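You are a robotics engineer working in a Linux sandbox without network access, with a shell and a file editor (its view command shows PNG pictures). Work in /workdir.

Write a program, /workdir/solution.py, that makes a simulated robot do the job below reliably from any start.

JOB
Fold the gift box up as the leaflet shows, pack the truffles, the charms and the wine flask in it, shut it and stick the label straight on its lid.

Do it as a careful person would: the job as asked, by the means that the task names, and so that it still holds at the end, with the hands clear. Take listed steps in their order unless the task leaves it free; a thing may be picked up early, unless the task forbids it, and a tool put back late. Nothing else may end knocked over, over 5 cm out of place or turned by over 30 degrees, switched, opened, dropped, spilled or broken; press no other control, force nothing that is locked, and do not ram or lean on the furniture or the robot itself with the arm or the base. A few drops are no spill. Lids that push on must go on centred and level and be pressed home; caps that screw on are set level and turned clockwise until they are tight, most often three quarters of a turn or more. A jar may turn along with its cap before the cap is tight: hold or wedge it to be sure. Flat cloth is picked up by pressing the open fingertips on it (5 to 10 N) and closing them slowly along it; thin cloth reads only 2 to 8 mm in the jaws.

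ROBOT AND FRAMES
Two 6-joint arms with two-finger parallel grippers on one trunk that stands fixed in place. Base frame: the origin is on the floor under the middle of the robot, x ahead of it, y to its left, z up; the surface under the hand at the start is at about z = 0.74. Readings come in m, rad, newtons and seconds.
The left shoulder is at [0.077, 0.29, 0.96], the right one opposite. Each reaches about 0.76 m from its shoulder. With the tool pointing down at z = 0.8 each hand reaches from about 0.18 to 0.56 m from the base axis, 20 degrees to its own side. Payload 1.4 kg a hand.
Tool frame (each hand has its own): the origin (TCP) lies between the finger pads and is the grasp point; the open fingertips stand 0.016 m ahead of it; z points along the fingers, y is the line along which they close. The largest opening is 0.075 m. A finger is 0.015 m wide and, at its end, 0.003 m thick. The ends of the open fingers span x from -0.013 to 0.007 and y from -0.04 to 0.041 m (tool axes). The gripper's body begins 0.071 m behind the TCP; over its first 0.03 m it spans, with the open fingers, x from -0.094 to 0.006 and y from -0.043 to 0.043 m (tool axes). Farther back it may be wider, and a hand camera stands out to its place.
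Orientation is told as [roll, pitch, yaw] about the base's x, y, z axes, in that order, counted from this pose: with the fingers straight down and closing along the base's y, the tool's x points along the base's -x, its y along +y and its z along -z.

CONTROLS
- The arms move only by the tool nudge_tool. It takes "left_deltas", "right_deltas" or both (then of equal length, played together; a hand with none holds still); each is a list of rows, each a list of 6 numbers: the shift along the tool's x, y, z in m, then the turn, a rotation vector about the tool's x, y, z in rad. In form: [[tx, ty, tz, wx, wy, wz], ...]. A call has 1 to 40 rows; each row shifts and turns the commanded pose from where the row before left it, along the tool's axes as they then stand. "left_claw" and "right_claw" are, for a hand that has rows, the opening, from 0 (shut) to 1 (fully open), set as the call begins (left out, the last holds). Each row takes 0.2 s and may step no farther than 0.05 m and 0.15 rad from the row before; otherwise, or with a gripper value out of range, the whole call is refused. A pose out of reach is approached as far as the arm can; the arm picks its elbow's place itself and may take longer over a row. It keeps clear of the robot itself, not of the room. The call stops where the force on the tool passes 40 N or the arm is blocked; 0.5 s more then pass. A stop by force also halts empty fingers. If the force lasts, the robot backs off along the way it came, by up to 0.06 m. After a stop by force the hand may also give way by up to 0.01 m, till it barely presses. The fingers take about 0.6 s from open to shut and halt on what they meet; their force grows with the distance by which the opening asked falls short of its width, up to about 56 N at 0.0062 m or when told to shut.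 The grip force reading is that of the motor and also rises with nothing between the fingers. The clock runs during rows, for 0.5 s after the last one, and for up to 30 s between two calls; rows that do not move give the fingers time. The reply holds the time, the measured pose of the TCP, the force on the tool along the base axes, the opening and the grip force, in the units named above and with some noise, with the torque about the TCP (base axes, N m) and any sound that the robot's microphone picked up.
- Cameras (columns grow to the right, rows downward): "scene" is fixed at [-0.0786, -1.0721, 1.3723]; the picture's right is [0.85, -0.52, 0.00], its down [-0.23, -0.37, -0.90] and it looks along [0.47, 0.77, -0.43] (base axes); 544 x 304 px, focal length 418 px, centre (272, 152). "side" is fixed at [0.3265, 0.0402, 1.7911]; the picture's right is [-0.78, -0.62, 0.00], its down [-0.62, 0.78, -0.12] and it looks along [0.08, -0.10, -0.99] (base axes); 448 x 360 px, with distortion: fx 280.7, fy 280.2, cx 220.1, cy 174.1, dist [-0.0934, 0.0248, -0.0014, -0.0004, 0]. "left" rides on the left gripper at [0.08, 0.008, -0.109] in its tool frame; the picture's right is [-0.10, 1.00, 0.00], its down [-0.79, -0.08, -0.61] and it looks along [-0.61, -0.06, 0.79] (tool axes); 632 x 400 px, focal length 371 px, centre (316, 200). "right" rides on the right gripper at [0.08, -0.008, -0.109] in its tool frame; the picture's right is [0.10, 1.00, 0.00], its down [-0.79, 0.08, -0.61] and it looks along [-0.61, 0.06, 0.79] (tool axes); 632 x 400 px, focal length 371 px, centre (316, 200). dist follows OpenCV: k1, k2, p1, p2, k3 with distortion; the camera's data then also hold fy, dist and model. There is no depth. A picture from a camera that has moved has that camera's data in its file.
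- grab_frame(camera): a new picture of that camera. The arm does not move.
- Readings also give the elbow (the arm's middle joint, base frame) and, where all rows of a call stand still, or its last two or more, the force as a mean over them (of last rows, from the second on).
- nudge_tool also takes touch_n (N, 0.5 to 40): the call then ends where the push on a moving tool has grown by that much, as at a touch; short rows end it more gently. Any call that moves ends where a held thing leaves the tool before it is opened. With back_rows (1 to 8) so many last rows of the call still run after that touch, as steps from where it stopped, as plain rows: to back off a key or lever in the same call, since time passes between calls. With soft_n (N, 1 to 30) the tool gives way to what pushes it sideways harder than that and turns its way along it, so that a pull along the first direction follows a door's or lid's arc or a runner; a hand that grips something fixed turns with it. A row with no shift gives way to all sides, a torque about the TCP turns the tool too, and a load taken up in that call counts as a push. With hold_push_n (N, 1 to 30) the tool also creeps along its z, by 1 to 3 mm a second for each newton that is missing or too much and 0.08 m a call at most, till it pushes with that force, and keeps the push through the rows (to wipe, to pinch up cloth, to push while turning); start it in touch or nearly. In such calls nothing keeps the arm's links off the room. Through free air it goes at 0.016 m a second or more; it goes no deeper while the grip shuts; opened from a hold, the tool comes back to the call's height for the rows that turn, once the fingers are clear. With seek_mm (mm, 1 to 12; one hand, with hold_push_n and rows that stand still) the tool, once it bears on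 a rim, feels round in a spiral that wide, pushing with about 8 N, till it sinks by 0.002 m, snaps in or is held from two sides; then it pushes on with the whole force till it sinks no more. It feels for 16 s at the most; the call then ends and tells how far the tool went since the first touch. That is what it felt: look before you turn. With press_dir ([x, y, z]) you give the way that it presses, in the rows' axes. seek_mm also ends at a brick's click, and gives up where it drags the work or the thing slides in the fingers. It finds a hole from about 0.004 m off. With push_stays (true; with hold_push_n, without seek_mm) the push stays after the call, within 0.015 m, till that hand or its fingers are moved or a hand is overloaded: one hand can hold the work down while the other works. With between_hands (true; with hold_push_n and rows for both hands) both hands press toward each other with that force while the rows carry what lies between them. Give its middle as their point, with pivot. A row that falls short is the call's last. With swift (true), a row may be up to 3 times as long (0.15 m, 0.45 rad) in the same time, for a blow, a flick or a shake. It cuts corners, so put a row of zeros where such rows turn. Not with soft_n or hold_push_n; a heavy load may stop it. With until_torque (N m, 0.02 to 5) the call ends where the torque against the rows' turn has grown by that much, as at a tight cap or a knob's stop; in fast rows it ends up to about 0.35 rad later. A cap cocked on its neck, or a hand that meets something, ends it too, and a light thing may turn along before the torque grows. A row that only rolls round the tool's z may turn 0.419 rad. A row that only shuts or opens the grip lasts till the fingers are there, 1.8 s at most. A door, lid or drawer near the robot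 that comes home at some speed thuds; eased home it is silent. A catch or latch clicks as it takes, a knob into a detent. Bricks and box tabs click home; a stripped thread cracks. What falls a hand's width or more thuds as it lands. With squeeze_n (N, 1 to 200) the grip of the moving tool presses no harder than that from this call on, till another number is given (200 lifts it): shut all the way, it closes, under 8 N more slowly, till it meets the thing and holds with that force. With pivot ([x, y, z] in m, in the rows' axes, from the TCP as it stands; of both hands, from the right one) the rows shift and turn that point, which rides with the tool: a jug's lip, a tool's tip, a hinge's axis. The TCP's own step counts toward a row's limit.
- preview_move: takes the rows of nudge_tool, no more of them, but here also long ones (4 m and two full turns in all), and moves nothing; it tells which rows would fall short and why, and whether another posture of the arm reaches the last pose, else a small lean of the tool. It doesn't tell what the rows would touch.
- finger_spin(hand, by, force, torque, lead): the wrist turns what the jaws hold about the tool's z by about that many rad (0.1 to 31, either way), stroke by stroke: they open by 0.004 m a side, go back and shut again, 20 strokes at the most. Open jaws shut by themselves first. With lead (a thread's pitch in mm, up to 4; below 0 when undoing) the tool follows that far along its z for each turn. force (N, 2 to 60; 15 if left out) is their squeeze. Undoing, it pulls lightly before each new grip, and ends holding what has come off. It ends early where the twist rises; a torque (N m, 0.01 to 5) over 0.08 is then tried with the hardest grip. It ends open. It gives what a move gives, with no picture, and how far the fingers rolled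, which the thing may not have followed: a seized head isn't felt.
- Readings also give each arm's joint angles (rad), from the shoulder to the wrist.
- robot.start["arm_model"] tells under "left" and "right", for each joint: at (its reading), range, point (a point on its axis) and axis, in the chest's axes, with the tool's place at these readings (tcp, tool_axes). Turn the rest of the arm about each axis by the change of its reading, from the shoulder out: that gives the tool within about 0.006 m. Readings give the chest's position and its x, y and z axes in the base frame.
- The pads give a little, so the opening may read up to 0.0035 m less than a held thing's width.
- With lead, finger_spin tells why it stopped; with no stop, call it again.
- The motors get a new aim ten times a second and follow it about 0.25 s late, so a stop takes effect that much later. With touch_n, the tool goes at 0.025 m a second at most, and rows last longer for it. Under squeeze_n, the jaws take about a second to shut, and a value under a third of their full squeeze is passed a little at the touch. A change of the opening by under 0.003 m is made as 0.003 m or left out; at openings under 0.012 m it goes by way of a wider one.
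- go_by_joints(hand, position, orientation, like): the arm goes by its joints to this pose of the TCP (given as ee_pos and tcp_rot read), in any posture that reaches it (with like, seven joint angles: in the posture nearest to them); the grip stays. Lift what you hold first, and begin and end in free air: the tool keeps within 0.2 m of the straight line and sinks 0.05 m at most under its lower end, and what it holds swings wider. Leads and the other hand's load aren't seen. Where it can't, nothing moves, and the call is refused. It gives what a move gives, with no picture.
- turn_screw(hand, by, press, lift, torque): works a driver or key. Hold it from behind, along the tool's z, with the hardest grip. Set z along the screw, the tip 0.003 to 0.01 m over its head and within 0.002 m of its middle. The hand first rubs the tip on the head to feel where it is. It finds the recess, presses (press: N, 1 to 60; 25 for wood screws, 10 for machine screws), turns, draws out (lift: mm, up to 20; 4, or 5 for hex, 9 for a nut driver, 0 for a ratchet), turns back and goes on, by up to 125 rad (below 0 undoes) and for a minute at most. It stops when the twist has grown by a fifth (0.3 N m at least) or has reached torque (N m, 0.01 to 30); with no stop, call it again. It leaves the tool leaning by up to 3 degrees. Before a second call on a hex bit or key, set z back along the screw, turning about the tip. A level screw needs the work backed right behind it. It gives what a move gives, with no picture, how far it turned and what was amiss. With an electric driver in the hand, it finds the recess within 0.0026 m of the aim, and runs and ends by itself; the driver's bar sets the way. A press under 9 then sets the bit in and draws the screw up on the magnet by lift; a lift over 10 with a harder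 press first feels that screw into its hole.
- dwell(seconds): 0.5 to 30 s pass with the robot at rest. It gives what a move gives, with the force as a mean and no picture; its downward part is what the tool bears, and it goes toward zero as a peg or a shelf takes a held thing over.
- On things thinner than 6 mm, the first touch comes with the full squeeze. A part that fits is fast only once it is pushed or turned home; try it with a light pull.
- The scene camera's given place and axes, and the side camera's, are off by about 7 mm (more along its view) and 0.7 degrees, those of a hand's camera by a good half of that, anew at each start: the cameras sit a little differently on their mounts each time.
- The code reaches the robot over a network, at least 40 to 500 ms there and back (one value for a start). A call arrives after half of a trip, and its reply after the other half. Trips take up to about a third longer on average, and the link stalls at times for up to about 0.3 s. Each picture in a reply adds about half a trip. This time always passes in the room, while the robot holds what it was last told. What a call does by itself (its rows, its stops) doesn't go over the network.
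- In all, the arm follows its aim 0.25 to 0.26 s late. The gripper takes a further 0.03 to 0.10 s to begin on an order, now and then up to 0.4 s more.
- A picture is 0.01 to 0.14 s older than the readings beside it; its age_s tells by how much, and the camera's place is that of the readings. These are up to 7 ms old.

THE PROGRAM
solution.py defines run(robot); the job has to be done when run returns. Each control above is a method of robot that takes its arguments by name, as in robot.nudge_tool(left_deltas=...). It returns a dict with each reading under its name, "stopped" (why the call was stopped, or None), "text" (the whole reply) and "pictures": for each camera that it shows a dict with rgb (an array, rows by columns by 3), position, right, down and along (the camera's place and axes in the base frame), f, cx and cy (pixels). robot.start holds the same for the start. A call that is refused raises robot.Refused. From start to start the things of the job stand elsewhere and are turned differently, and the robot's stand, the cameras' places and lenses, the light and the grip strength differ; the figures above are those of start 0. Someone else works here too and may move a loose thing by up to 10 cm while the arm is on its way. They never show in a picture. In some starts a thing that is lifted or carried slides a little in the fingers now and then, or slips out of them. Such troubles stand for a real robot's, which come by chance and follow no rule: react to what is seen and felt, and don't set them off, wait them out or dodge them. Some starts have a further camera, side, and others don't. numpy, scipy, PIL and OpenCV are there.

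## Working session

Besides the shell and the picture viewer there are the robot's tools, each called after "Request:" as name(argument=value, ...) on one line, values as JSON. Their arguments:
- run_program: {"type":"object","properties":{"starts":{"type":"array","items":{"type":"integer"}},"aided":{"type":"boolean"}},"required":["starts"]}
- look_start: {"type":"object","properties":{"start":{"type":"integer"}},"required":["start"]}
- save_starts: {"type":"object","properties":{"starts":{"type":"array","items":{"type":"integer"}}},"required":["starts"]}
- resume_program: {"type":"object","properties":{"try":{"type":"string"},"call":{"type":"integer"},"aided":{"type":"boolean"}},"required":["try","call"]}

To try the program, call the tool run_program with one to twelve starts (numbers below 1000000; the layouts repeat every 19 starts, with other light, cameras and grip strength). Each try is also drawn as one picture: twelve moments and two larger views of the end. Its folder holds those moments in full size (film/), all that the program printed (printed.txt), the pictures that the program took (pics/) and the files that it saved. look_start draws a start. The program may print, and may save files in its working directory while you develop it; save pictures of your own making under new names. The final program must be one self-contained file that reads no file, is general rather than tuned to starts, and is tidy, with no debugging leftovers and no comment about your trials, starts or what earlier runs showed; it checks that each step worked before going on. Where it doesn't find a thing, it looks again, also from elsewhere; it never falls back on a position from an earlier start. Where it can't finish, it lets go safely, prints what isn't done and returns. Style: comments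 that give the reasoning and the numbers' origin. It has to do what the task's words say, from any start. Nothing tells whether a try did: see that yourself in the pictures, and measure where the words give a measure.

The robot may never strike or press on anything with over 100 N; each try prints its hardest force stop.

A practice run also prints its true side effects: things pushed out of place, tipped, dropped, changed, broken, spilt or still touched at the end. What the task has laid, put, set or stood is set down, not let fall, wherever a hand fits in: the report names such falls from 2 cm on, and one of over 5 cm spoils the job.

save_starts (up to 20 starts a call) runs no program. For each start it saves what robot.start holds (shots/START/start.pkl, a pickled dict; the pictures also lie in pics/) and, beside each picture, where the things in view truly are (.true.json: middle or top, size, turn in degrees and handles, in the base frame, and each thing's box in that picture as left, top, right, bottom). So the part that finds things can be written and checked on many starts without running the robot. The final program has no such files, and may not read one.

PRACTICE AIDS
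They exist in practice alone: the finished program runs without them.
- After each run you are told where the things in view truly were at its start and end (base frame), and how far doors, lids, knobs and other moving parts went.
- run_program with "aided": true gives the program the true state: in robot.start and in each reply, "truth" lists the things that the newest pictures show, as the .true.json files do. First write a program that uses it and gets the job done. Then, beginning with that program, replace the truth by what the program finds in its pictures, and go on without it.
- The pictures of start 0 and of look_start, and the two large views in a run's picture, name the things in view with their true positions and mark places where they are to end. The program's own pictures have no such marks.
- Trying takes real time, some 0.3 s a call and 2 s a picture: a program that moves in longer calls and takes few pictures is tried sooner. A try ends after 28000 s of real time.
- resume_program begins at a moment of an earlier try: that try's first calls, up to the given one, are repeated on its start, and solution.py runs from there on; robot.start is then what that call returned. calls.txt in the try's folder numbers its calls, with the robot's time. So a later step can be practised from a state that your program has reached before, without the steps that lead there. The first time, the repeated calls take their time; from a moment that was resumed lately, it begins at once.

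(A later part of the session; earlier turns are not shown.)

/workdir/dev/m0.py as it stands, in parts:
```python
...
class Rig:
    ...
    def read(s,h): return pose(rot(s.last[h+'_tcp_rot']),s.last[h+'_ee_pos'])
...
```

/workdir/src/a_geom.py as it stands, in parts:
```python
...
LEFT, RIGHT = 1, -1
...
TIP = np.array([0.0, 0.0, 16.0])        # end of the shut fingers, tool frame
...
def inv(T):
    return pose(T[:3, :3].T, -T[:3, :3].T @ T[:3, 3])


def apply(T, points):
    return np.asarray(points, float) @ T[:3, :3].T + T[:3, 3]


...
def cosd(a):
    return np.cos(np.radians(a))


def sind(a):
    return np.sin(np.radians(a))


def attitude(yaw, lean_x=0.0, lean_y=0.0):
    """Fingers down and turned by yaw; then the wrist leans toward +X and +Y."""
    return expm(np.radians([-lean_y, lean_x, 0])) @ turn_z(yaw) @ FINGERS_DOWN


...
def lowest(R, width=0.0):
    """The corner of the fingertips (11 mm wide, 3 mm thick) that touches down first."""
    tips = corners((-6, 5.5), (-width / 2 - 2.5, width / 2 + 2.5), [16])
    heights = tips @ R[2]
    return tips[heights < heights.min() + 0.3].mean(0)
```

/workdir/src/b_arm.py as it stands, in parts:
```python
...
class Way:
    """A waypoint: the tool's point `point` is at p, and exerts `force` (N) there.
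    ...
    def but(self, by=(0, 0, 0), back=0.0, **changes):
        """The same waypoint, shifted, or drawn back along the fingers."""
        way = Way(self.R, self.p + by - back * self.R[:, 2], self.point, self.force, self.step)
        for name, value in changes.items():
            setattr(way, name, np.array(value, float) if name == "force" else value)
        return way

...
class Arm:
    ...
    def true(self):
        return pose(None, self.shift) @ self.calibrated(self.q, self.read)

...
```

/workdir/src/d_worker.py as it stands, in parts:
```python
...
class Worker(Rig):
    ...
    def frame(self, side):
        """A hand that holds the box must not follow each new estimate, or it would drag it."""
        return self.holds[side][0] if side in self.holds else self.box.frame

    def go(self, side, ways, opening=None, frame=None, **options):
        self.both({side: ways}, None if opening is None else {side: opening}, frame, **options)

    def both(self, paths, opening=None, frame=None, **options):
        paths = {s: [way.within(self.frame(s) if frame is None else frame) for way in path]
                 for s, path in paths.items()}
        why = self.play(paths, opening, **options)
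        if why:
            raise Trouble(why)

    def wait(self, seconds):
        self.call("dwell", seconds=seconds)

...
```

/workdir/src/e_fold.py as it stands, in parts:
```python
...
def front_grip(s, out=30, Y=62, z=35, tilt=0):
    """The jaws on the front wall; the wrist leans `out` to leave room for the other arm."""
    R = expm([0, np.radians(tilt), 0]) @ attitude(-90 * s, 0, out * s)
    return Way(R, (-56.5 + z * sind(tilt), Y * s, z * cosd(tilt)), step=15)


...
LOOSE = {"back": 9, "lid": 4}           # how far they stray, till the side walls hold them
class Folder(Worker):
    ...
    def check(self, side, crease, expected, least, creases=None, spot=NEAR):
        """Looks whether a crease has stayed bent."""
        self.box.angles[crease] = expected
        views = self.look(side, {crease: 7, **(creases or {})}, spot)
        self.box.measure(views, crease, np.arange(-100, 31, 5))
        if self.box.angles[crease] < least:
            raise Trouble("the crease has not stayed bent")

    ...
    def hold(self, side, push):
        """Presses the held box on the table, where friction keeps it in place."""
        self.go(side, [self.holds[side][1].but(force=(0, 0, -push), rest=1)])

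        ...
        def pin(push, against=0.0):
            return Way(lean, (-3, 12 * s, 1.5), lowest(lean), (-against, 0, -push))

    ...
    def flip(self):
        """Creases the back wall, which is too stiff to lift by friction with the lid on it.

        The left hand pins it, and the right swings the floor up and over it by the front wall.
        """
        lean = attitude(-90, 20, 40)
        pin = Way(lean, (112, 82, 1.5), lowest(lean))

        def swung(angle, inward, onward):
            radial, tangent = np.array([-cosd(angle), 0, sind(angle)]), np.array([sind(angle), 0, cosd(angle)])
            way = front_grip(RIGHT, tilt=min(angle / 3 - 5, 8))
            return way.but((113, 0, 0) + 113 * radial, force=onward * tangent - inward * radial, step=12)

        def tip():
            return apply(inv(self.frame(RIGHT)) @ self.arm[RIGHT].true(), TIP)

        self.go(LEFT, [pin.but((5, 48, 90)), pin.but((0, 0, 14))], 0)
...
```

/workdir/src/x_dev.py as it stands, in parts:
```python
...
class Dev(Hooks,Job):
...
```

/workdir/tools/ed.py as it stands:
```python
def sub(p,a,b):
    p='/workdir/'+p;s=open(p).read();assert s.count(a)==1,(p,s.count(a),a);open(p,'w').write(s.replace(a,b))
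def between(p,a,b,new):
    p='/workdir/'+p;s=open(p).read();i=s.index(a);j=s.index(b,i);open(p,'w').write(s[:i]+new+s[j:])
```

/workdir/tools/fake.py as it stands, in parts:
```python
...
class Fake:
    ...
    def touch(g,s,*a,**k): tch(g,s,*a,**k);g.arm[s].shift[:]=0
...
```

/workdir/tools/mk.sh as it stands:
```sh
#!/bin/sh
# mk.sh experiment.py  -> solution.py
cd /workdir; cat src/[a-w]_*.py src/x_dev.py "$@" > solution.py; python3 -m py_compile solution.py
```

View /workdir/runs/124_start185/film.png

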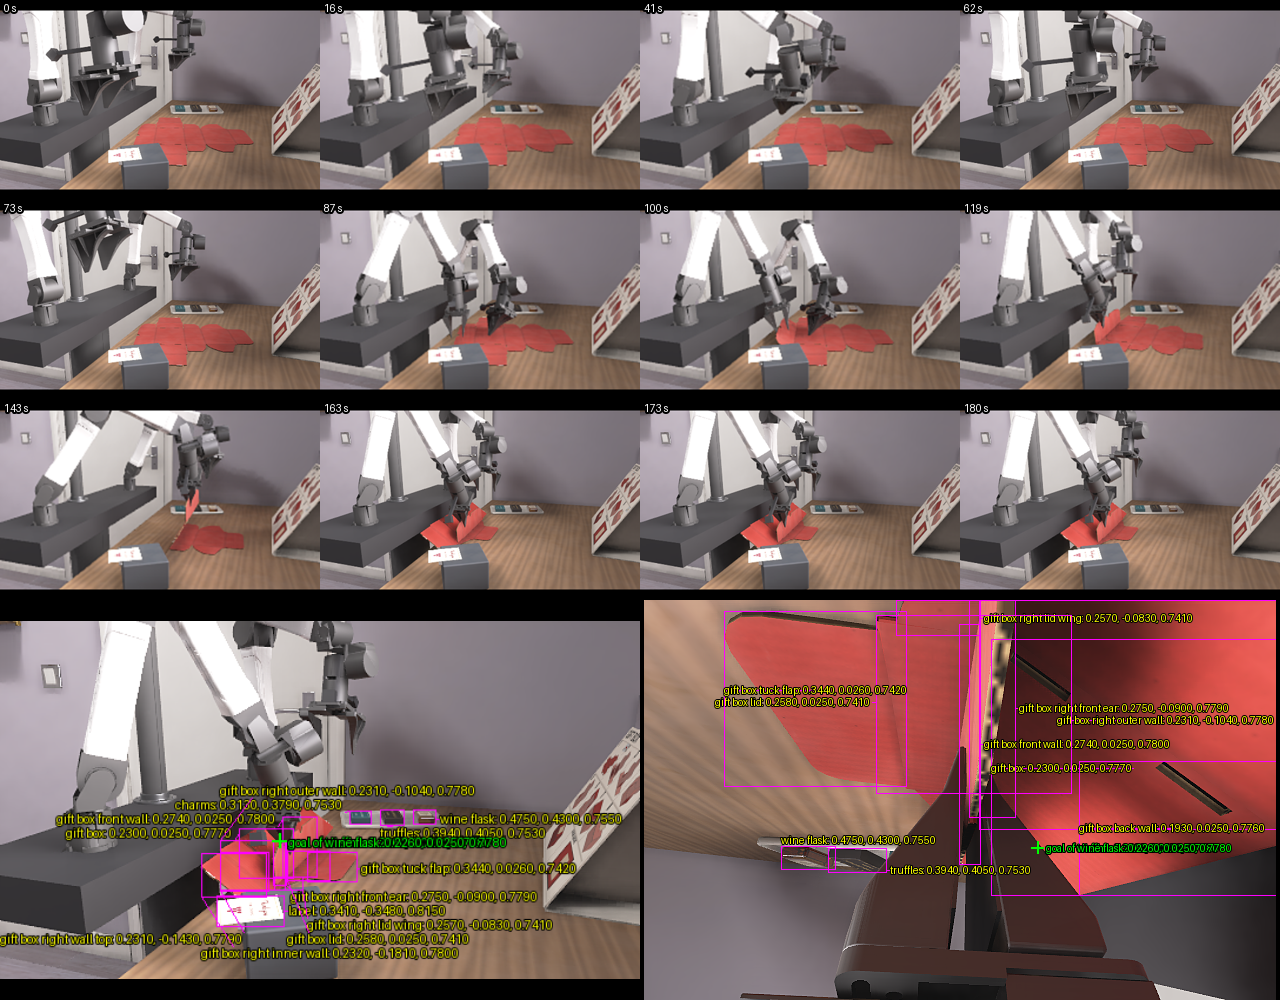

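```bash
cd /workdir && cat > dev/k3.py <<'E'

def run(robot):
    g=robot.g=Dev(robot,'124_start185/c61',61);g.keep=False
    g.watch=('flip',);g.split=('flip',)
    op=g.play
    def play(paths,*a,**k):
        r=op(paths,*a,**k)
        return r
    ov=Dev.view
    Dev.view=lambda s,side,*a,**k: ov(s,None if not a and not k and s.snap else side,*a,**k)
    g.snap=True
    g.check=lambda *a,**k:0
    g.flip()
E
tools/mk.sh dev/k3.py
```

```text
(no output)
```

Request:
resume_program(try="124_start185", call=61, aided=true)

```text
start 185: the program ran to its end; ended at 191 s after 99 calls; force stops 0; side effects: gift box front is still touched; picture: runs/125_start185/film.png
truly, at the start (base frame, m): gift box middle [0.362, 0.0, 0.741], turned -74.0 degrees; truffles middle [0.394, 0.405, 0.753], turned -72.0 degrees; gift box inside top [0.366, 0.001, 0.743], turned -74.0 degrees; charms middle [0.313, 0.379, 0.753], turned -72.0 degrees; wine flask middle [0.475, 0.43, 0.755], turned 18.0 degrees; label middle [0.341, -0.348, 0.815], turned -60.0 degrees; label feeder middle [0.378, -0.327, 0.777], turned -60.0 degrees; gift box left inner wall middle [0.307, 0.199, 0.741], turned to 0.0 degrees (shut 90.0, open 0.0); gift box left wall top middle [0.317, 0.162, 0.741], turned to 0.0 degrees (shut 90.0, open 0.0); gift box left outer wall middle [0.327, 0.125, 0.741], turned to -0.0 degrees (shut 90.0, open 0.0); gift box left back ear middle [0.418, 0.135, 0.741], turned to 0.0 degrees (shut 90.0, open 0.0); gift box left front ear middle [0.244, 0.087, 0.741], turned to -0.0 degrees (shut 90.0, open 0.0); gift tray middle [0.394, 0.405, 0.746], turned -72.0 degrees; gift box right inner wall middle [0.417, -0.198, 0.741], turned to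 0.0 degrees (shut 90.0, open 0.0); gift box left lid wing middle [0.508, 0.153, 0.741], turned to 0.0 degrees (shut 90.0, open 0.0); gift box right wall top middle [0.407, -0.161, 0.741], turned to 0.0 degrees (shut 90.0, open 0.0)
truly, at the end (base frame, m): gift box middle [0.23, 0.024, 0.777], turned -90.0 degrees; truffles middle [0.394, 0.405, 0.753], turned -72.0 degrees; gift box inside top [0.226, 0.024, 0.778], turned -90.0 degrees; charms middle [0.313, 0.379, 0.753], turned -72.0 degrees; wine flask middle [0.475, 0.43, 0.755], turned 18.0 degrees; label middle [0.341, -0.348, 0.815], turned -60.0 degrees; gift box right front ear middle [0.276, -0.091, 0.779], turned to 1.1 degrees (shut 90.0, open 0.0); gift box right lid wing middle [0.261, -0.084, 0.741], turned to 0.1 degrees (shut 90.0, open 0.0); gift box front wall middle [0.275, 0.025, 0.78], turned to -127.3 degrees (shut 90.0, open 0.0); gift box right outer wall middle [0.231, -0.105, 0.777], turned to -1.2 degrees (shut 90.0, open 0.0); gift box lid middle [0.261, 0.025, 0.741], turned to 72.1 degrees (shut 90.0, open 0.0); gift box right back ear middle [0.189, -0.09, 0.775], turned to -13.7 degrees (shut 90.0, open 0.0); gift box right wall top middle [0.232, -0.143, 0.778], turned to -0.0 degrees (shut 90.0, open 0.0); gift box back wall middle [0.195, 0.024, 0.775], turned to 142.6 degrees (shut 90.0, open 0.0); gift box tuck flap middle [0.347, 0.025, 0.742], turned to 0.6 degrees (shut 90.0, open 0.0); gift box right inner wall middle [0.232, -0.182, 0.779], turned to -0.0 degrees (shut 90.0, open 0.0)
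truly, parts that move: gift box left inner wall turns from 90 (shut) to 0 (open) degrees: 0 at the start, 0 to 0 on the way, -0 at the end; gift box left wall top turns from 90 (shut) to 0 (open) degrees: 0 at the start, 0 to 0 on the way, -0 at the end; gift box left outer wall turns from 90 (shut) to 0 (open) degrees: -0 at the start, -0.9 to 2.5 on the way, -0.9 at the end; gift box left back ear turns from 90 (shut) to 0 (open) degrees: 0 at the start, 0 to 1.7 on the way, 0.3 at the end; gift box left front ear turns from 90 (shut) to 0 (open) degrees: -0 at the start, -0 to -0 on the way, 0 at the end; gift box right inner wall turns from 90 (shut) to 0 (open) degrees: 0 at the start, 0 to 0 on the way, -0 at the end; gift box left lid wing turns from 90 (shut) to 0 (open) degrees: 0 at the start, 0 to 1.4 on the way, 1.4 at the end; gift box right wall top turns from 90 (shut) to 0 (open) degrees: 0 at the start, 0 to 0 on the way, -0 at the end
```

```bash
cd /workdir && grep -a ' R ' runs/125_start185/dbg.txt | sed 's/ v[0-9]* / /; s/[lr][a-z]*[=~]-\?[0-9]* //g' | cut -c7-130
```

```text
c73 R [-58 -62  47]>[-48 -57  51] F[ 0  0 -2] w2 | B~6 F~78 box(330 19 y0 t6)
c75 R [-55 -62  58]>[-45 -58  62] F[-1  0 -3] w2 | B~11 F~76 box(331 19 y0 t11)
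c77 R [-50 -62  70]>[-40 -59  72] F[-3  0 -1] w2 | B~15 F~72 box(333 18 y1 t16)
c79 R [-45 -62  81]>[-33 -61  84] F[-4 -2 -2] w2 | B~21 F~69 box(336 17 y1 t22)
c81 R [-38 -62  91]>[-26 -62  94] F[-7 -4  0] w2 | B~26 F~66 box(338 17 y2 t27)
c83 R [-31 -62 101]>[-18 -63 104] F[-5 -3  1] w2 | B~31 F~62 box(342 16 y2 t32)
c85 R [-23 -62 110]>[ -9 -64 112] F[-8 -3  1] w2 | B~37 F~58 box(345 15 y2 t37)
c87 R [-14 -62 119]>[ -1 -65 119] F[-11  -4   3] w2 | B~42 F~53 box(349 15 y3 t42)
c89 R [ -5 -62 126]>[  7 -65 126] F[-10  -5   3] w2 | B~47 F~49 box(353 15 y3 t47)
c91 R [  5 -62 133]>[ 16 -66 133] F[-7 -4  5] w2 | B~52 F~44 box(358 14 y3 t53)
c93 R [ 15 -62 138]>[ 27 -66 138] F[-11  -6   8] w2 | B~59 F~38 box(363 14 y4 t59)
c95 R [ 26 -62 142]>[ 37 -66 142] F[-9 -6  9] w2 | B~64 F~33 box(368 14 y4 t64)
c97 R [ 38 -62 145]>[ 45 -67 145] F[-9 -7 10] w2 | B~68 F~29 box(372 14 y4 t69)
c99 R [ 50 -62 147]>[ 52 -68 146] F[-11  -6  12] w2 | B~72 F~26 box(376 14 y4 t72)
c101 R [ 61 -62 148]>[ 59 -67 147] F[-8 -5 16] w2 | B~75 F~25 box(378 15 y4 t75)
c103 R [ 73 -62 147]>[ 64 -68 147] F[-8  0 17] w2 | B~77 F~24 box(380 15 y4 t77)
c105 R [ 85 -62 145]>[ 67 -68 147] F[-6  0 23] w2 | B~78 F~26 box(381 15 y4 t78)
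c107 R [ 85 -62 145]>[ 67 -68 147] F[-6  0 21] w2 | B~78 F~26 box(381 15 y4 t78)
c109 R [ 85 -62 145]>[120 -63 144] F[0 1 4] w2 | B~114 F~-25 box(416 17 y3 t114)
c111 R [ 91 -62 144]>[123 -63 140] F[ 3 -2 15] w2 | B~115 F~-26 box(417 18 y3 t116)
c117 R [100 -62 141]>[118 -63 132] F[4 1 8] w2 | B~125 F~-32 box(404 20 y0 t125)
c119 R [111 -62 136]>[116 -64 125] F[-3 -1  5] w2 | B~130 F~-34 box(396 18 y-1 t131)
c121 R [121 -62 130]>[120 -64 121] F[-1 -2  4] w2 | B~134 F~-36 box(397 18 y-1 t134)
c123 R [131 -62 124]>[125 -64 117] F[-2 -2  8] w2 | B~136 F~-37 box(399 18 y-1 t137)
c125 R [140 -62 116]>[129 -63 115] F[ 3 -1 14] w2 | B~138 F~-38 box(400 18 y-1 t138)
c127 R [148 -62 107]>[137 -63 111] F[ 2 -1 19] w2 | B~139 F~-43 L~4 box(403 18 y-1 t144)
c129 R [155 -62  98]>[150 -63 103] F[ 4 -1 19] w2 | B~140 F~-60 L~17 box(413 18 y-1 t158)
c132 R [134 -62 122]>[142 -61 117] F[0 1 2] w2 | B~137 F~-49 L~9 box(403 18 y0 t146)
c134 R [118 -62 134]>[119 -63 128] F[6 2 1] w2 | B~130 F~-34 L~9 box(393 18 y0 t132)
c136 R [100 -62 142]>[103 -63 136] F[4 1 0] w2 | B~122 F~-25 L~9 box(386 17 y0 t123)
c138 R [ 81 -62 147]>[ 86 -62 143] F[3 1 2] w2 | B~115 F~-18 L~8 box(378 18 y0 t115)
c140 R [ 55 -62 149]>[ 60 -63 145] F[3 1 4] w2 | B~111 F~-15 L~8 box(355 18 y0 t112)
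c142 R [ 28 -62 147]>[ 42 -62 146] F[3 0 8] w2 | B~108 F~-14 L~8 box(344 19 y0 t108)
c144 R [  3 -62 142]>[ 32 -63 146] F[ 6 -3 17] w2 | B~106 F~-17 L~8 box(341 19 y0 t106)
c146 R [-15 -62 134]>[ 26 -58 140] F[ 5  0 12] w2 | B~118 F~-30 L~8 box(314 23 y1 t119)
c148 R [-31 -62 122]>[-23 -58 122] F[2 0 4] w2 | B~133 F~-37 L~8 box(255 22 y-1 t133)
c150 R [-45 -62 108]>[-32 -57 113] F[ 5 -2 10] w2 | B~138 F~-44 L~8 box(244 22 y0 t139)
c152 R [-53 -62  92]>[-23 -54 102] F[ 4 -3 14] w2 | B~140 F~-70 L~16 box(249 26 y1 t156)
c154 R [-59 -62  74]>[-29 -50  86] F[ 4 -2 11] w2 | B~141 F~-93 L~35 box(240 30 y1 t176)
c156 R [-61 -62  55]>[-42 -50  64] F[2 0 7] w2 | B~142 F~-112 L~54 box(227 28 y1 t164)
c158 R [-60 -62  35]>[-46 -51  43] F[0 0 6] w2 | B~143 F~-131 L~70 box(232 26 y0 t147)
c160 R [-56 -62  35]>[-45 -56  39] F[-2 -2 21] w2 | B~143 F~-127 L~72 box(230 24 y0 t145)
```

```bash
cd /workdir && PYTHONPATH=tools python3 - <<'E'
from ed import *
between('src/e_fold.py','''        def swung(angle, inward, onward):''','''        self.box.angles["lid"] = 3
        self.check(LEFT, "back", 62, 45, LOOSE)''','''        def swung(angle, inward, onward, tilt=8):
            radial = np.array([-cosd(angle), 0, sind(angle)])
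            force = onward * np.array([sind(angle), 0, cosd(angle)]) - inward * radial
            way = front_grip(RIGHT, tilt=min(angle / 3 - 5, tilt))
            return way.but((113, 0, 0) + 113 * radial, force=force, step=12)

        self.go(LEFT, [pin.but((5, 48, 90)), pin.but((0, 0, 14))], 0)
        self.touch(LEFT, lean, pin.p[:2], 1.5, pin.point)
        self.go(LEFT, [pin.but(force=(0, 0, -19))])
        # The two creases take 5 N at the front wall. The inward force keeps the hinge on the table,
        # but it would jam the floor short of upright.
        self.go(RIGHT, [swung(angle, np.interp(angle, (0, 50, 80), (0, 7, 4)), min(3 + angle / 16, 7.5))
                        for angle in range(6, 97, 6)])
        for onward in (7.5, 10, 12.5, 15):
            self.go(RIGHT, [swung(98, 4, onward).but(rest=3)])
            past = apply(inv(self.frame(RIGHT)) @ self.arm[RIGHT].true(), TIP)[0] - swung(90, 0, 0).p[0]
            if past > 15:
                break
        # From here on the floor presses the crease on the table, and the pin is in its way.
        angles = np.linspace(max(105, 90 + past / 2), 146, 8)
        onward = [swung(angle, 13 - (angle - 110) / 5, 6 - (angle - 110) / 30) for angle in angles]
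        self.go(RIGHT, onward[:1])
        self.go(LEFT, [pin.but((38, 58, 70)), Way(attitude(-45, -10, 20), (130, 270, 190), pin.point)])
        self.go(RIGHT, onward[1:])
        self.wait(5)
        # Pressed on, the hinge would now slide along and stay behind the hand. So the hand passes
        # high over it and leans back, till the floor has swung past upright.
        self.go(RIGHT, [swung(angle, 0, 0, tilt).but((0, 0, high)) for angle, tilt, high in
                        ((130, 0, 4), (110, -14, 8), (90, -25, 8), (70, -25, 12), (50, -20, 8), (30, -12, 4),
                         (10, -5, 1), (0, -5, 0))])
        self.hold(RIGHT, 10)
''')
E
grep -n "def between" -A8 tools/ed.py; sed -n '/def flip/,/def overfold_front/p' src/e_fold.py | tail -8; tools/mk.sh dev/k3.py
```

```text
3:def between(p,a,b,new):
4-    p='/workdir/'+p;s=open(p).read();i=s.index(a);j=s.index(b,i);open(p,'w').write(s[:i]+new+s[j:])
        self.go(RIGHT, [swung(angle, 0, 0, tilt).but((0, 0, high)) for angle, tilt, high in
                        ((130, 0, 4), (110, -14, 8), (90, -25, 8), (70, -25, 12), (50, -20, 8), (30, -12, 4),
                         (10, -5, 1), (0, -5, 0))])
        self.hold(RIGHT, 10)
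        self.box.angles["lid"] = 3
        self.check(LEFT, "back", 62, 45, LOOSE)

    def overfold_front(self, top):
```

Request:
resume_program(try="124_start185", call=61, aided=true)

```text
start 185: the program ran to its end; ended at 184 s after 83 calls; force stops 0; side effects: gift box front is still touched; picture: runs/126_start185/film.png
truly, at the start (base frame, m): gift box middle [0.362, 0.0, 0.741], turned -74.0 degrees; truffles middle [0.394, 0.405, 0.753], turned -72.0 degrees; gift box inside top [0.366, 0.001, 0.743], turned -74.0 degrees; charms middle [0.313, 0.379, 0.753], turned -72.0 degrees; wine flask middle [0.475, 0.43, 0.755], turned 18.0 degrees; label middle [0.341, -0.348, 0.815], turned -60.0 degrees; label feeder middle [0.378, -0.327, 0.777], turned -60.0 degrees; gift box left inner wall middle [0.307, 0.199, 0.741], turned to 0.0 degrees (shut 90.0, open 0.0); gift box left wall top middle [0.317, 0.162, 0.741], turned to 0.0 degrees (shut 90.0, open 0.0); gift box left outer wall middle [0.327, 0.125, 0.741], turned to -0.0 degrees (shut 90.0, open 0.0); gift box left back ear middle [0.418, 0.135, 0.741], turned to 0.0 degrees (shut 90.0, open 0.0); gift box left front ear middle [0.244, 0.087, 0.741], turned to -0.0 degrees (shut 90.0, open 0.0); gift tray middle [0.394, 0.405, 0.746], turned -72.0 degrees; gift box right inner wall middle [0.417, -0.198, 0.741], turned to 0.0 degrees (shut 90.0, open 0.0); gift box left lid wing middle [0.508, 0.153, 0.741], turned to 0.0 degrees (shut 90.0, open 0.0); gift box right wall top middle [0.407, -0.161, 0.741], turned to 0.0 degrees (shut 90.0, open 0.0)
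truly, at the end (base frame, m): gift box middle [0.234, 0.032, 0.777], turned -92.0 degrees; truffles middle [0.394, 0.405, 0.753], turned -72.0 degrees; gift box inside top [0.23, 0.032, 0.779], turned -92.0 degrees; charms middle [0.313, 0.379, 0.753], turned -72.0 degrees; wine flask middle [0.475, 0.43, 0.755], turned 18.0 degrees; label middle [0.341, -0.348, 0.815], turned -60.0 degrees; gift box right front ear middle [0.275, -0.085, 0.779], turned to 1.4 degrees (shut 90.0, open 0.0); gift box right lid wing middle [0.257, -0.078, 0.741], turned to 0.0 degrees (shut 90.0, open 0.0); gift box front wall middle [0.278, 0.03, 0.78], turned to -127.8 degrees (shut 90.0, open 0.0); gift box right outer wall middle [0.229, -0.097, 0.778], turned to -0.6 degrees (shut 90.0, open 0.0); gift box lid middle [0.261, 0.031, 0.741], turned to 74.7 degrees (shut 90.0, open 0.0); gift box right back ear middle [0.189, -0.082, 0.776], turned to -8.7 degrees (shut 90.0, open 0.0); gift box right wall top middle [0.228, -0.136, 0.778], turned to -0.0 degrees (shut 90.0, open 0.0); gift box back wall middle [0.197, 0.033, 0.776], turned to 140.4 degrees (shut 90.0, open 0.0); gift box tuck flap middle [0.348, 0.027, 0.742], turned to 0.8 degrees (shut 90.0, open 0.0); gift box right inner wall middle [0.227, -0.174, 0.778], turned to -0.0 degrees (shut 90.0, open 0.0)
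truly, parts that move: gift box left inner wall turns from 90 (shut) to 0 (open) degrees: 0 at the start, 0 to 0 on the way, -0 at the end; gift box left wall top turns from 90 (shut) to 0 (open) degrees: 0 at the start, 0 to 0 on the way, -0 at the end; gift box left outer wall turns from 90 (shut) to 0 (open) degrees: -0 at the start, -0.6 to 2.3 on the way, -0.6 at the end; gift box left back ear turns from 90 (shut) to 0 (open) degrees: 0 at the start, 0 to 1.7 on the way, 0.5 at the end; gift box left front ear turns from 90 (shut) to 0 (open) degrees: -0 at the start, -0 to 0.2 on the way, 0.2 at the end; gift box right inner wall turns from 90 (shut) to 0 (open) degrees: 0 at the start, 0 to 0 on the way, -0 at the end; gift box left lid wing turns from 90 (shut) to 0 (open) degrees: 0 at the start, 0 to 1.4 on the way, 1.3 at the end; gift box right wall top turns from 90 (shut) to 0 (open) degrees: 0 at the start, 0 to 0 on the way, -0 at the end
```

```bash
cd /workdir && grep -a ' R ' runs/126_start185/dbg.txt | sed 's/ v[0-9]* / /; s/[lr][a-z]*[=~]-\?[0-9]* //g' | cut -c7-130 | tail -n +8
```

```text
c87 R [-14 -62 119]>[ -2 -65 119] F[-8 -4  2] w2 | B~42 F~53 box(349 15 y3 t42)
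c89 R [ -5 -62 126]>[  7 -65 126] F[-8 -3  3] w2 | B~47 F~49 box(353 15 y3 t47)
c91 R [  5 -62 133]>[ 16 -65 133] F[-7 -4  3] w2 | B~53 F~43 box(358 15 y3 t53)
c93 R [ 15 -62 138]>[ 27 -66 140] F[-8 -4  4] w2 | B~60 F~36 box(363 15 y3 t60)
c95 R [ 26 -62 142]>[ 37 -65 144] F[-9 -6  6] w2 | B~65 F~30 box(369 15 y3 t66)
c97 R [ 38 -62 145]>[ 48 -65 148] F[-9 -6  6] w2 | B~72 F~25 box(374 15 y3 t72)
c99 R [ 50 -62 147]>[ 60 -64 151] F[-6 -6  9] w2 | B~79 F~17 box(381 16 y3 t79)
c101 R [ 61 -62 148]>[ 80 -64 152] F[-4 -6 12] w2 | B~92 box(393 16 y3 t92)
c103 R [ 73 -62 147]>[102 -63 150] F[-4 -5  6] w2 | B~103 F~-12 box(404 17 y3 t103)
c105 R [ 77 -62 147]>[108 -62 149] F[-2 -4  6] w2 | B~106 F~-16 box(407 17 y3 t107)
c107 R [106 -62 139]>[122 -63 139] F[ 1 -3 21] w2 | B~115 F~-22 box(414 18 y2 t115)
c113 R [114 -62 135]>[126 -63 126] F[2 0 5] w2 | B~130 F~-35 box(408 19 y0 t130)
c115 R [122 -62 130]>[130 -63 122] F[ 2 -2  6] w2 | B~133 F~-37 box(409 20 y-1 t133)
c117 R [130 -62 125]>[134 -63 119] F[ 1 -1  8] w2 | B~136 F~-39 box(409 20 y-1 t136)
c119 R [137 -62 119]>[137 -62 116] F[ 6  2 12] w2 | B~138 F~-40 box(411 20 y-1 t138)
c121 R [143 -62 112]>[141 -62 113] F[ 4  1 18] w2 | B~139 F~-41 box(412 20 y-1 t140)
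c123 R [150 -62 105]>[149 -62 110] F[ 4  1 20] w2 | B~140 F~-48 L~6 box(416 19 y-1 t146)
c125 R [155 -62  98]>[158 -61 105] F[ 4 -1 19] w2 | B~140 F~-59 L~15 box(423 19 y-1 t155)
c128 R [129 -62 126]>[159 -50 140] F[4 0 8] w2 | B~139 F~-57 L~6 box(409 19 y1 t144)
c130 R [ 87 -62 148]>[ 86 -62 149] F[3 0 1] w2 | B~105 F~-29 L~6 box(398 19 y0 t106)
c132 R [ 42 -62 153]>[ 42 -62 153] F[1 1 1] w2 | B~85 F~-22 L~6 box(380 18 y0 t87)
c134 R [  3 -62 150]>[  4 -62 150] F[2 1 0] w2 | B~84 F~-20 L~6 box(345 17 y0 t85)
c136 R [-28 -62 127]>[ -3 -60 145] F[ 0 -5 14] w2 | B~83 F~-21 L~6 box(344 20 y-1 t83)
c138 R [-49 -62  95]>[ 13 -52 135] F[ 0 -8 26] w2 | B~94 F~-35 L~6 box(358 30 y-3 t93)
c140 R [-58 -62  55]>[ 13 -36  96] F[ 5 -5 21] w2 | B~139 F~-80 L~5 box(309 47 y1 t143)
c142 R [-60 -62  35]>[  7 -34  72] F[ 3  0 10] w2 | B~140 F~-126 L~59 box(263 41 y-1 t161)
c144 R [-56 -62  35]>[-44 -50  39] F[2 3 7] w2 | B~140 F~-128 L~75 box(234 32 y-2 t145)
```

```bash
cd /workdir && PYTHONPATH=tools python3 - <<'E'
from ed import *
between('src/e_fold.py','''        def swung(angle, inward, onward, tilt=8):''','''        self.box.angles["lid"] = 3
        self.check(LEFT, "back", 62, 45, LOOSE)''','''        aside = [pin.but((38, 58, 70)), Way(attitude(-45, -10, 20), (130, 270, 190), pin.point)]

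        def swung(angle, inward=0.0, onward=0.0, high=0.0, tilt=8):
            radial = np.array([-cosd(angle), 0, sind(angle)])
            force = onward * np.array([sind(angle), 0, cosd(angle)]) - inward * radial
            way = front_grip(RIGHT, tilt=min(angle / 3 - 5, tilt))
            return way.but((113, 0, high) + 113 * radial, force=force, step=12)

        self.go(LEFT, [pin.but((5, 48, 90)), pin.but((0, 0, 14))], 0)
        self.touch(LEFT, lean, pin.p[:2], 1.5, pin.point)
        self.go(LEFT, [pin.but(force=(0, 0, -19))])
        # The two creases take 5 N at the front wall. The inward force keeps the hinge on the table,
        # but it would jam the floor short of upright.
        self.go(RIGHT, [swung(angle, np.interp(angle, (0, 50, 80), (0, 7, 4)), min(3 + angle / 16, 7.5))
                        for angle in range(6, 97, 6)])
        for onward in (7.5, 10, 12.5, 15):
            self.go(RIGHT, [swung(98, 4, onward).but(rest=3)])
            past = apply(inv(self.frame(RIGHT)) @ self.arm[RIGHT].true(), TIP)[0] - swung(90).p[0]
            if past > 15:
                break
        # From here on the floor presses the crease on the table, and the pin is in its way.
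        over = [swung(angle, 12 - (angle - 110) / 6, 6 - (angle - 110) / 30)
                for angle in np.linspace(max(105, 90 + past / 2), 144, 8)]
        self.go(RIGHT, over[:1])
        self.go(LEFT, aside)
        self.go(RIGHT, over[1:])
        self.wait(5)
        # Left to itself, the hinge would now slide along behind the hand. So the lid is pinned
        # while the floor is drawn back past upright.
        self.go(RIGHT, [swung(130, high=3), swung(112, high=6, tilt=0), swung(95, high=6, tilt=-8)])
        pin = pin.but((55, -7, 0))
        self.go(LEFT, [pin.but((15, 70, 70)), pin.but((0, 0, 14), step=20), pin.but(force=(0, 0, -14), step=4, rest=1)])
        self.go(RIGHT, [swung(angle, 0, -5, 5, -4).but(rest=3 * (angle == 64)) for angle in (85, 75, 64)])
        self.both({LEFT: [pin.but((0, 0, 4)), pin.but((15, 70, 70)), aside[1]],
                   RIGHT: [swung(64, high=1, tilt=0)]})
        self.go(RIGHT, [swung(angle) for angle in range(50, -1, -10)])
        self.hold(RIGHT, 10)
''')
s=open('src/e_fold.py').read().replace('''pin = Way(lean, (112, 82, 1.5), lowest(lean))

        aside''','''pin = Way(lean, (112, 82, 1.5), lowest(lean))
        aside''');open('src/e_fold.py','w').write(s)
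E
tools/mk.sh dev/k3.py
```

```text
(no output)
```

Request:
resume_program(try="124_start185", call=61, aided=true)

```text
start 185: the program ran to its end; ended at 197 s after 99 calls; force stops 0; side effects: gift box front is still touched; picture: runs/127_start185/film.png
truly, at the start (base frame, m): gift box middle [0.362, 0.0, 0.741], turned -74.0 degrees; truffles middle [0.394, 0.405, 0.753], turned -72.0 degrees; gift box inside top [0.366, 0.001, 0.743], turned -74.0 degrees; charms middle [0.313, 0.379, 0.753], turned -72.0 degrees; wine flask middle [0.475, 0.43, 0.755], turned 18.0 degrees; label middle [0.341, -0.348, 0.815], turned -60.0 degrees; label feeder middle [0.378, -0.327, 0.777], turned -60.0 degrees; gift box left inner wall middle [0.307, 0.199, 0.741], turned to 0.0 degrees (shut 90.0, open 0.0); gift box left wall top middle [0.317, 0.162, 0.741], turned to 0.0 degrees (shut 90.0, open 0.0); gift box left outer wall middle [0.327, 0.125, 0.741], turned to -0.0 degrees (shut 90.0, open 0.0); gift box left back ear middle [0.418, 0.135, 0.741], turned to 0.0 degrees (shut 90.0, open 0.0); gift box left front ear middle [0.244, 0.087, 0.741], turned to -0.0 degrees (shut 90.0, open 0.0); gift tray middle [0.394, 0.405, 0.746], turned -72.0 degrees; gift box right inner wall middle [0.417, -0.198, 0.741], turned to 0.0 degrees (shut 90.0, open 0.0); gift box left lid wing middle [0.508, 0.153, 0.741], turned to 0.0 degrees (shut 90.0, open 0.0); gift box right wall top middle [0.407, -0.161, 0.741], turned to 0.0 degrees (shut 90.0, open 0.0)
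truly, at the end (base frame, m): gift box middle [0.322, 0.018, 0.741], turned -90.0 degrees; truffles middle [0.394, 0.405, 0.753], turned -72.0 degrees; gift box inside top [0.326, 0.018, 0.743], turned -90.0 degrees; charms middle [0.313, 0.379, 0.753], turned -72.0 degrees; wine flask middle [0.475, 0.43, 0.755], turned 18.0 degrees; label middle [0.341, -0.348, 0.815], turned -60.0 degrees; gift box right front ear middle [0.267, -0.097, 0.776], turned to 1.3 degrees (shut 90.0, open 0.0); gift box front wall middle [0.265, 0.018, 0.777], turned to 89.2 degrees (shut 90.0, open 0.0); gift box right outer wall middle [0.323, -0.111, 0.742], turned to 0.5 degrees (shut 90.0, open 0.0); gift box right wall top middle [0.323, -0.15, 0.742], turned to -0.0 degrees (shut 90.0, open 0.0); gift box right back ear middle [0.395, -0.096, 0.772], turned to 0.3 degrees (shut 90.0, open 0.0); gift box back wall middle [0.395, 0.019, 0.773], turned to 62.9 degrees (shut 90.0, open 0.0); gift box right inner wall middle [0.324, -0.188, 0.742], turned to -0.0 degrees (shut 90.0, open 0.0); gift box right lid wing middle [0.436, -0.089, 0.854], turned to 0.4 degrees (shut 90.0, open 0.0); gift box left lid wing middle [0.434, 0.127, 0.854], turned to 1.3 degrees (shut 90.0, open 0.0); gift box left front ear middle [0.265, 0.133, 0.776], turned to 0.0 degrees (shut 90.0, open 0.0)
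truly, parts that move: gift box left inner wall turns from 90 (shut) to 0 (open) degrees: 0 at the start, 0 to 0 on the way, -0 at the end; gift box left wall top turns from 90 (shut) to 0 (open) degrees: 0 at the start, 0 to 0 on the way, -0 at the end; gift box left outer wall turns from 90 (shut) to 0 (open) degrees: -0 at the start, -0.8 to 2.3 on the way, -0.8 at the end; gift box left back ear turns from 90 (shut) to 0 (open) degrees: 0 at the start, 0 to 1.7 on the way, 0.2 at the end; gift box left front ear turns from 90 (shut) to 0 (open) degrees: -0 at the start, -0 to -0 on the way, 0 at the end; gift box right inner wall turns from 90 (shut) to 0 (open) degrees: 0 at the start, 0 to 0 on the way, -0 at the end; gift box left lid wing turns from 90 (shut) to 0 (open) degrees: 0 at the start, 0 to 1.4 on the way, 1.3 at the end; gift box right wall top turns from 90 (shut) to 0 (open) degrees: 0 at the start, 0 to 0 on the way, -0 at the end
```

```bash
cd /workdir && grep -a ' [RL] ' runs/127_start185/dbg.txt | sed 's/ v[0-9]* / /; s/[lr][a-z]*[=~]-\?[0-9]* //g' | cut -c7-130 | tail -n +22; cut -c1-200 runs/124_start174/dbg.txt | tail -24
```

```text
c105 R [ 77 -62 147]>[110 -62 147] F[ 1 -1  7] w2 | B~108 F~-18 box(408 18 y2 t108)
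c107 R [107 -62 138]>[121 -63 139] F[ 0 -2 23] w2 | B~115 F~-21 box(414 18 y2 t115)
c109 L [150 140  72]>[151 140  72] F[0 0 0] w0 | B~115 F~-32 box(413 20 y1 t125)
c111 L [130 270 190]>[131 269 190] F[4 1 1] w0 | B~125 F~-32 box(414 20 y0 t125)
c113 R [115 -62 134]>[132 -62 127] F[1 0 7] w2 | B~129 F~-36 box(415 20 y0 t129)
c115 R [122 -62 130]>[130 -62 122] F[-2 -1  5] w2 | B~133 F~-37 box(408 20 y-1 t133)
c117 R [129 -62 125]>[134 -62 119] F[0 1 6] w2 | B~135 F~-39 box(409 20 y-1 t136)
c119 R [136 -62 120]>[138 -62 116] F[ 4  2 11] w2 | B~137 F~-40 box(410 20 y-1 t137)
c121 R [142 -62 114]>[140 -61 114] F[-1 -1 14] w2 | B~138 F~-40 box(411 20 y-1 t139)
c123 R [148 -62 108]>[146 -61 112] F[ 6  1 19] w2 | B~139 F~-44 L~3 box(414 20 y-1 t143)
c125 R [153 -62 101]>[154 -61 107] F[ 3  0 20] w2 | B~140 F~-54 L~11 box(420 20 y-1 t151)
c128 R [134 -62 124]>[135 -60 125] F[-5  0  0] w2 | B~131 F~-33 box(406 19 y0 t132)
c130 R [ 99 -62 146]>[ 99 -58 145] F[-2  0 -1] w2 | B~118 F~-27 box(383 19 y0 t118)
c132 R [ 61 -62 153]>[ 62 -61 153] F[3 1 1] w2 | B~96 F~-14 box(380 20 y0 t96)
c134 L [182 145  72]>[182 146  70] F[-2  0 -1] w0 | B~96 F~-14 box(381 20 y0 t96)
c136 L [167  75  16]>[167  75  14] F[ 7 -1 -1] w0 | B~95 F~-14 box(381 20 y0 t96)
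c138 L [167  75   2]>[170  78  -2] F[ 3  1 19] w0 | B~95 F~-13 box(381 20 y0 t95)
c140 R [ 44 -62 152]>[ 27 -60 150] F[ 2  1 -2] w2 | B~75 F~14 box(361 20 y0 t76)
c142 R [ 25 -62 149]>[  9 -61 145] F[ 1  2 -3] w2 | B~65 F~23 box(353 20 y0 t66)
c144 R [  5 -62 141]>[ -7 -61 137] F[ 4  3 -2] w2 | B~56 F~30 box(345 20 y0 t58)
c146 L [130 270 190]>[130 269 189] F[4 1 2] w0 R [  7 -62 138]>[  7 -59 140] F[0 1 3] w2 | B~63 F~27 box(351 22 y0 t63)
c148 R [-11 -62 121]>[-12 -59 124] F[0 1 4] w2 | B~63 F~49 box(339 21 y0 t49)
c150 R [-25 -62 107]>[-27 -59 109] F[1 1 2] w2 | B~63 F~60 box(331 21 y0 t38)
c152 R [-38 -62  91]>[-39 -59  93] F[2 1 3] w2 | B~63 F~67 box(325 21 y0 t28)
c154 R [-49 -62  74]>[-48 -60  75] F[1 1 3] w2 | B~63 F~73 box(323 20 y1 t19)
c156 R [-56 -62  55]>[-54 -59  57] F[0 0 2] w2 | B~63 F~78 box(321 19 y1 t9)
c158 R [-60 -62  35]>[-57 -59  38] F[1 0 9] w2 | B~63 F~84 box(322 18 y0 t0)
c160 R [-56 -62  35]>[-53 -62  37] F[-2  0 21] w2 | B~63 F~89 box(322 18 y0 t0)
    look L v30 q0.98  e(-1.5 0.8 y-0.1) L-10 sh [ 0.2 -1.0 -1.2]
193 c79 flip  | B~66 F~89 L~10 box(338 -19 y2 t0)
214 c94 overfold_front  | B~54 F=91 L~10 b=59 lfe=-22 rfe=-10 box(335 -16 y2 t1)
    settle off 3.1
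    look L v32 q0.95  e(-1.5 -0.5 y-0.0) L-11 rfe+9 lfe+20 sh [ 0.4 -1.0 -0.2]
223 c94 set_front  | B=59 F=90 L~10 lfe=-22 rfe=-15 box(335 -17 y2 t0)
SAVED s2 call 109 t=223
232 c109 carry R   | B=60 F=90 L~10 lfe=-22 rfe=-14 box(329 -57 y2 t0)
    settle off 5.7
    look L v34 q0.95  e(-0.8 -1.9 y-0.5) L-12 rfe+6 lfe+20 sh [-0.3 -0.3 -0.0]
    settle off 2.9
    look L v36 q0.94  e(-1.3 -2.2 y0.0) L-9 rfe+6 lfe+20 sh [-2.5  1.1  1.4]
260 c114 fold_back_ear L  | B~66 F~90 L~10 lbe~77 lfe~-22 rfe~-14 box(327 -59 y2 t0)
   !! stopped in row 11 (left hand): the force on the tool passed its limit at 42 N (the readings are from after the stop); the commanded pose is now the measured one
264 c121 fold_front_ear L TROUBLE stopped in row 11 (left hand): the force on the tool passed its limit at 42 N (the readings are from after the stop); the commanded pose is now the measured one | B~6
    look L v38 q0.93  e(-1.4 -3.4 y0.1) L-9 rfe+6 lfe+18 sh [-1.5  1.7  1.3]
   !! stopped in row 11 (left hand): the force on the tool passed its limit at 40 N (the readings are from after the stop); the commanded pose is now the measured one
273 c127 fold_front_ear L TROUBLE stopped in row 11 (left hand): the force on the tool passed its limit at 40 N (the readings are from after the stop); the commanded pose is now the measured one | B~6
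    look L v40 q0.94  e(-1.6 -3.6 y0.1) L-9 rfe+6 lfe+17 sh [-2.0  1.7  1.5]
   !! stopped in row 14 (left hand): the force on the tool passed its limit at 42 N (the readings are from after the stop); the commanded pose is now the measured one
287 c133 fold_front_ear L TROUBLE stopped in row 14 (left hand): the force on the tool passed its limit at 42 N (the readings are from after the stop); the commanded pose is now the measured one | B~6
    settle off 4.1
    look L v42 q0.87  e(-4.4 -1.5 y0.7) L-12 rfe+5 lfe-30 sh [-3.9  2.6  2.3]
STOP folding the ears in folding an ear: stopped in row 14 (left hand): the force on the tool passed its limit at 42 N (the readings are from after the stop); the commanded pose is now the measured on
```

```bash
cd /workdir && cut -c1-200 runs/124_start183/dbg.txt | tail -12; cat tools/chk.py | head -70
```

```text
    look R v50 q0.98  e(-0.5 0.9 y-0.7) li-9 lt+8 rbe-60 sh [ 0.8  0.3 -0.3]
455 c185 fold_back_ear R  | B~87 F~88 lbe~90 lfe~90 li~99 lo~90 lt~82 rbe~144 rfe~-8 box(332 58 y1 t0)
    look R v52 q0.99  e(0.3 2.7 y-0.9) li-8 lt+8 rbe+7 rfe-4 sh [-2.1 -2.6  1.9]
473 c192 fold_front_ear R | B~88 F~91 lbe~90 lfe~90 li~98 lo~90 lt~82 rbe~83 rfe~82 box(332 59 y1 t0)
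    look R v54 q0.98  e(0.2 -0.2 y-0.1) li-8 lt+8 rbe+7 ro-36 rt-4 sh [-1.0 -1.9  0.3]
499 c199 raise_flap R | B~88 F~90 lbe~90 lfe~90 li~98 lo~90 lt~82 rbe~83 rfe~88 ri~5 ro~73 rt~10 box(332 61 y1 t0)
515 c208 roll_wall R | B~88 F~90 b=89 lbe=90 lfe=90 li=98 lo=90 lt=82 rbe=90 rfe=90 ri=29 ro=90 rt=99 box(332 60 y1 t0)
522 c212 pinch_wall R | B~88 F~90 b=88 lbe=90 lfe=90 li=98 lo=90 lt=82 rbe=90 rfe=90 ri=88 ro=90 rt=80 box(331 60 y1 t0)
   !! right hand : row 5 (row 5: the arm would meet the other arm; short by 0.007 m and 0.0 rad)
   !! right hand : row 1 (row 1: the arm would meet the other arm; short by 0.025 m and 0.017 rad)
525 c217 lock_wall R TROUBLE a pose is out of reach | B~88 F~90 b=88 lbe=90 lfe=90 li=98 lo=90 lt=82 rbe=89 rfe=89 ri=69 ro=88 rt=83 box(331 60 y1 t0)
STOP folding the right side wall a pose is out of reach
import sys,pickle;sys.path.insert(0,'/workdir/src')
from a_geom import *
from scipy.spatial import ConvexHull,cKDTree
np.set_printoptions(precision=1,floatmode='fixed',suppress=True,linewidth=170)
_m=pickle.load(open('/workdir/v/state7.pkl','rb'))['model'];CH={s:Chain(_m[NAME[s]],pose(None,(0,0,960))) for s in(1,-1)}
def hullpts(V,step=4):
    V=np.array(V,float);H=ConvexHull(V);o=[]
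    for t in V[H.simplices]:
        n=int(max(np.linalg.norm(t-np.roll(t,1,0),axis=1))/step)+1
        o+=[t[0]+(t[1]-t[0])*i/n+(t[2]-t[0])*j/n for i in range(n+1) for j in range(n+1-i)]
    o=np.array(o);return o[np.unique((o/step*1.5).round(),axis=0,return_index=True)[1]]
def boxp(x,y,z): return [(a,b,c) for a in x for b in y for c in z]
SEC=[(16,-6,3),(0,-19,6),(-10,-28,11),(-21,-37,17),(-41,-63,25),(-54,-92,25)]
FING=np.vstack([hullpts([(x,y,z) for z,xs,t in SEC[i:i+2] for x in(xs,5.5) for y in(0,t if x>0 or z>-5 else t*.6)],2.5) for i in range(5)])
BODY=np.vstack([hullpts(boxp((-92,6),(-50,50),(-55,-80)),5),hullpts(boxp((-94,6),(-43,43),(-71,-101)),5),
  hullpts([(-44+30*cosd(a),30*sind(a),z) for a in range(0,360,30) for z in(-80,-200)],6),hullpts(boxp((64,96),(-24,24),(-93,-127)),5),hullpts(boxp((0,70),(-15,15),(-105,-125)),6)])
def handpts(w): return np.vstack([FING+[0,w/2,0],(FING+[0,w/2,0])*[1,-1,1],BODY])
def armpts(s,T,B):
    q,e=CH[s].inverse(B@T,CH[s].at);P=apply(inv(B),CH[s].forward(q)[2]);return q,e,np.vstack([np.linspace(P[2],P[3],14),np.linspace(P[3],apply(T,(-44,0,-170)),5)])
def bulge(s,T,B,q):
    _,J,P=CH[s].forward(q);u=J[3:,4];c=apply(B@T,(-44,0,-186));u=u*np.sign(u@(P[4]-c)) if np.linalg.norm(P[4]-c)>25 else u;a=J[3:,3];b=np.cross(u,a)
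    return apply(inv(B),[c+u*l+31*(a*cosd(t)+b*sind(t)) for l in range(0,80,13) for t in range(0,360,20)])
_t=np.linspace(0,1,8)[:,None];_G=np.arange(56)//8;_X=[60,0,-18,10,33,63,7,56,-104,-42,-42,-52,92,-126,45,42,35,34,20,69,9]
def ctl(s,T):
    """spheres of the controller's self-collision model, T in base frame"""
    x=_X;q,e=CH[s].inverse(T,CH[s].at);_,J,P=CH[s].forward(q);A=J[3:].T;c=apply(T,(-44,0,-170));u=P[4]-apply(T,(-44,0,-166));u/=np.linalg.norm(u);f=P[3]-P[2];f/=np.linalg.norm(f);n=np.cross(f,A[3]);n*=np.sign(n[2])
    S=[(P[2]+n*x[0],P[3]+n*x[1]-f*x[2]),(P[3]-A[3]*x[3],P[3]+A[3]*x[3]),(P[3]+u*x[4],c+u*x[5]),(c-u*x[6],c+u*x[7]),(c,apply(T,(-44,0,x[8]))),(apply(T,(x[9],0,x[11])),apply(T,(x[10],0,x[11]))),(apply(T,(x[12],0,x[13])),)*2]
    return np.vstack([a+(b-a)*_t for a,b in S]),np.repeat(x[14:21],8),e,np.degrees(np.minimum(q-CH[s].range[:,0],CH[s].range[:,1]-q))
def ctld(a,b): return (np.linalg.norm(a[0][:,None]-b[0],axis=2)-a[1][:,None]-b[1]+np.where((_G[:,None]>=5)&(_G>=5),1e3,0)).min()
def shelf(W): return np.hypot(np.maximum(W[:,0]-120,0),np.maximum(W[:,2]-870,0)).min()-48
def pdist(name,T,P):
    L=apply(inv(T),P);O=np.array(PANELS[name][3],float);A=O[None];D=np.roll(O,-1,0)[None]-A;R=L[:,None,:2]-A
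    t=np.clip((R*D).sum(2)/(D*D).sum(2),0,1);d=np.linalg.norm(R-t[...,None]*D,axis=2).min(1)
    c=D[...,0]*R[...,1]-D[...,1]*R[...,0];ins=(c>=0).all(1)|(c<=0).all(1)
    return np.hypot(np.where(ins,0,d),L[:,2]-1)
_pp=panel_poses
def panel_poses(a): return {k:a.get('root',np.eye(4))@v for k,v in _pp(a).items()}
def flipT(th):
    R=expm([0,np.radians(th),0]);p=np.array([56.5,0,1]);return pose(R,p-R@p)
def nm(n): return n if isinstance(n,str) else n[0].replace(' ear','E')+'LR'[n[1]<0]
def tool(R,p,pt=TIP): return pose(R,p)@pose(None,-np.array(pt,float))
def check(ang,hands,B=None,lim=12,skip=18):
    """hands={s:(T,width)}; prints near things. points within `skip` of the tip plane are reported separately"""
    B=planar(340,0,0) if B is None else B;PP=panel_poses(ang);o=[];C={}
    for s,(T,w) in hands.items():
        H=handpts(w);P=apply(T,H);far=H[:,2]<16-skip;q,e,A=armpts(s,T,B);r=[];U=bulge(s,T,B,q);H=np.vstack([H,apply(inv(T),U)]);P=np.vstack([P,U]);far=H[:,2]<16-skip;C[s]=(P,A)
        mg=np.degrees(np.minimum(q-CH[s].range[:,0],CH[s].range[:,1]-q))
        if e>1 or mg.min()<6: r.append('REACH e%.0f j%d:%.0f'%(e,mg.argmin()+1,mg.min()))
        if P[far,2].min()<lim-4: r.append('table:%.0f'%P[far,2].min())
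        sh=shelf(apply(B,P))
        if sh<10: r.append('shelf:%.0f'%sh)
        for n in PANELS:
            d=pdist(n,PP[n],P);da=pdist(n,PP[n],A).min()-38;k=np.where(far,d,99).argmin()
            if d[k]<lim: r.append('%s:%.0f@%d,%d,%d'%(nm(n),d[k],*H[k]))
            elif d.min()<lim/2: r.append('(%s:%.0f)'%(nm(n),d.min()))
            if da<lim: r.append('%s:arm%.0f'%(nm(n),da))
        o.append('LR'[s<0]+' '+' '.join(r))
    if len(C)==2:
        d=cKDTree(C[1][0]).query(C[-1][0])[0].min();d=min(d,cKDTree(C[1][1]).query(C[-1][1])[0].min()-76,*[cKDTree(C[s][0]).query(C[-s][1])[0].min()-38 for s in C]);o.append('hands:%.0f ctl:%.0f'%(d,ctld(*[ctl(s,B@hands[s][0]) for s in C])))
    return ' | '.join(o)
def draw(scenes,out='/workdir/v/a.png',views=((0,0),(90,0),(0,90)),sc=.62,cols=None):
    rows=[]
    for ang,hands in scenes:
        ims=[];PP=panel_poses(ang)
        for az,el in views:
            V=np.array([[sind(az),-cosd(az),0],[-cosd(az)*sind(el),-sind(az)*sind(el),-cosd(el)]]);im=np.full((250,330,3),255,'u1');c=np.array([165,125+95*cosd(el)])
            f=lambda P:(np.asarray(P)@V.T*sc+c).astype('i4')
            for s,(T,w) in hands.items():
                for u in f(apply(T,handpts(w))[::2]):
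                    if 0<=u[0]<330 and 0<=u[1]<250: im[u[1],u[0]]=(200,80,0) if s>0 else(0,150,0)
```

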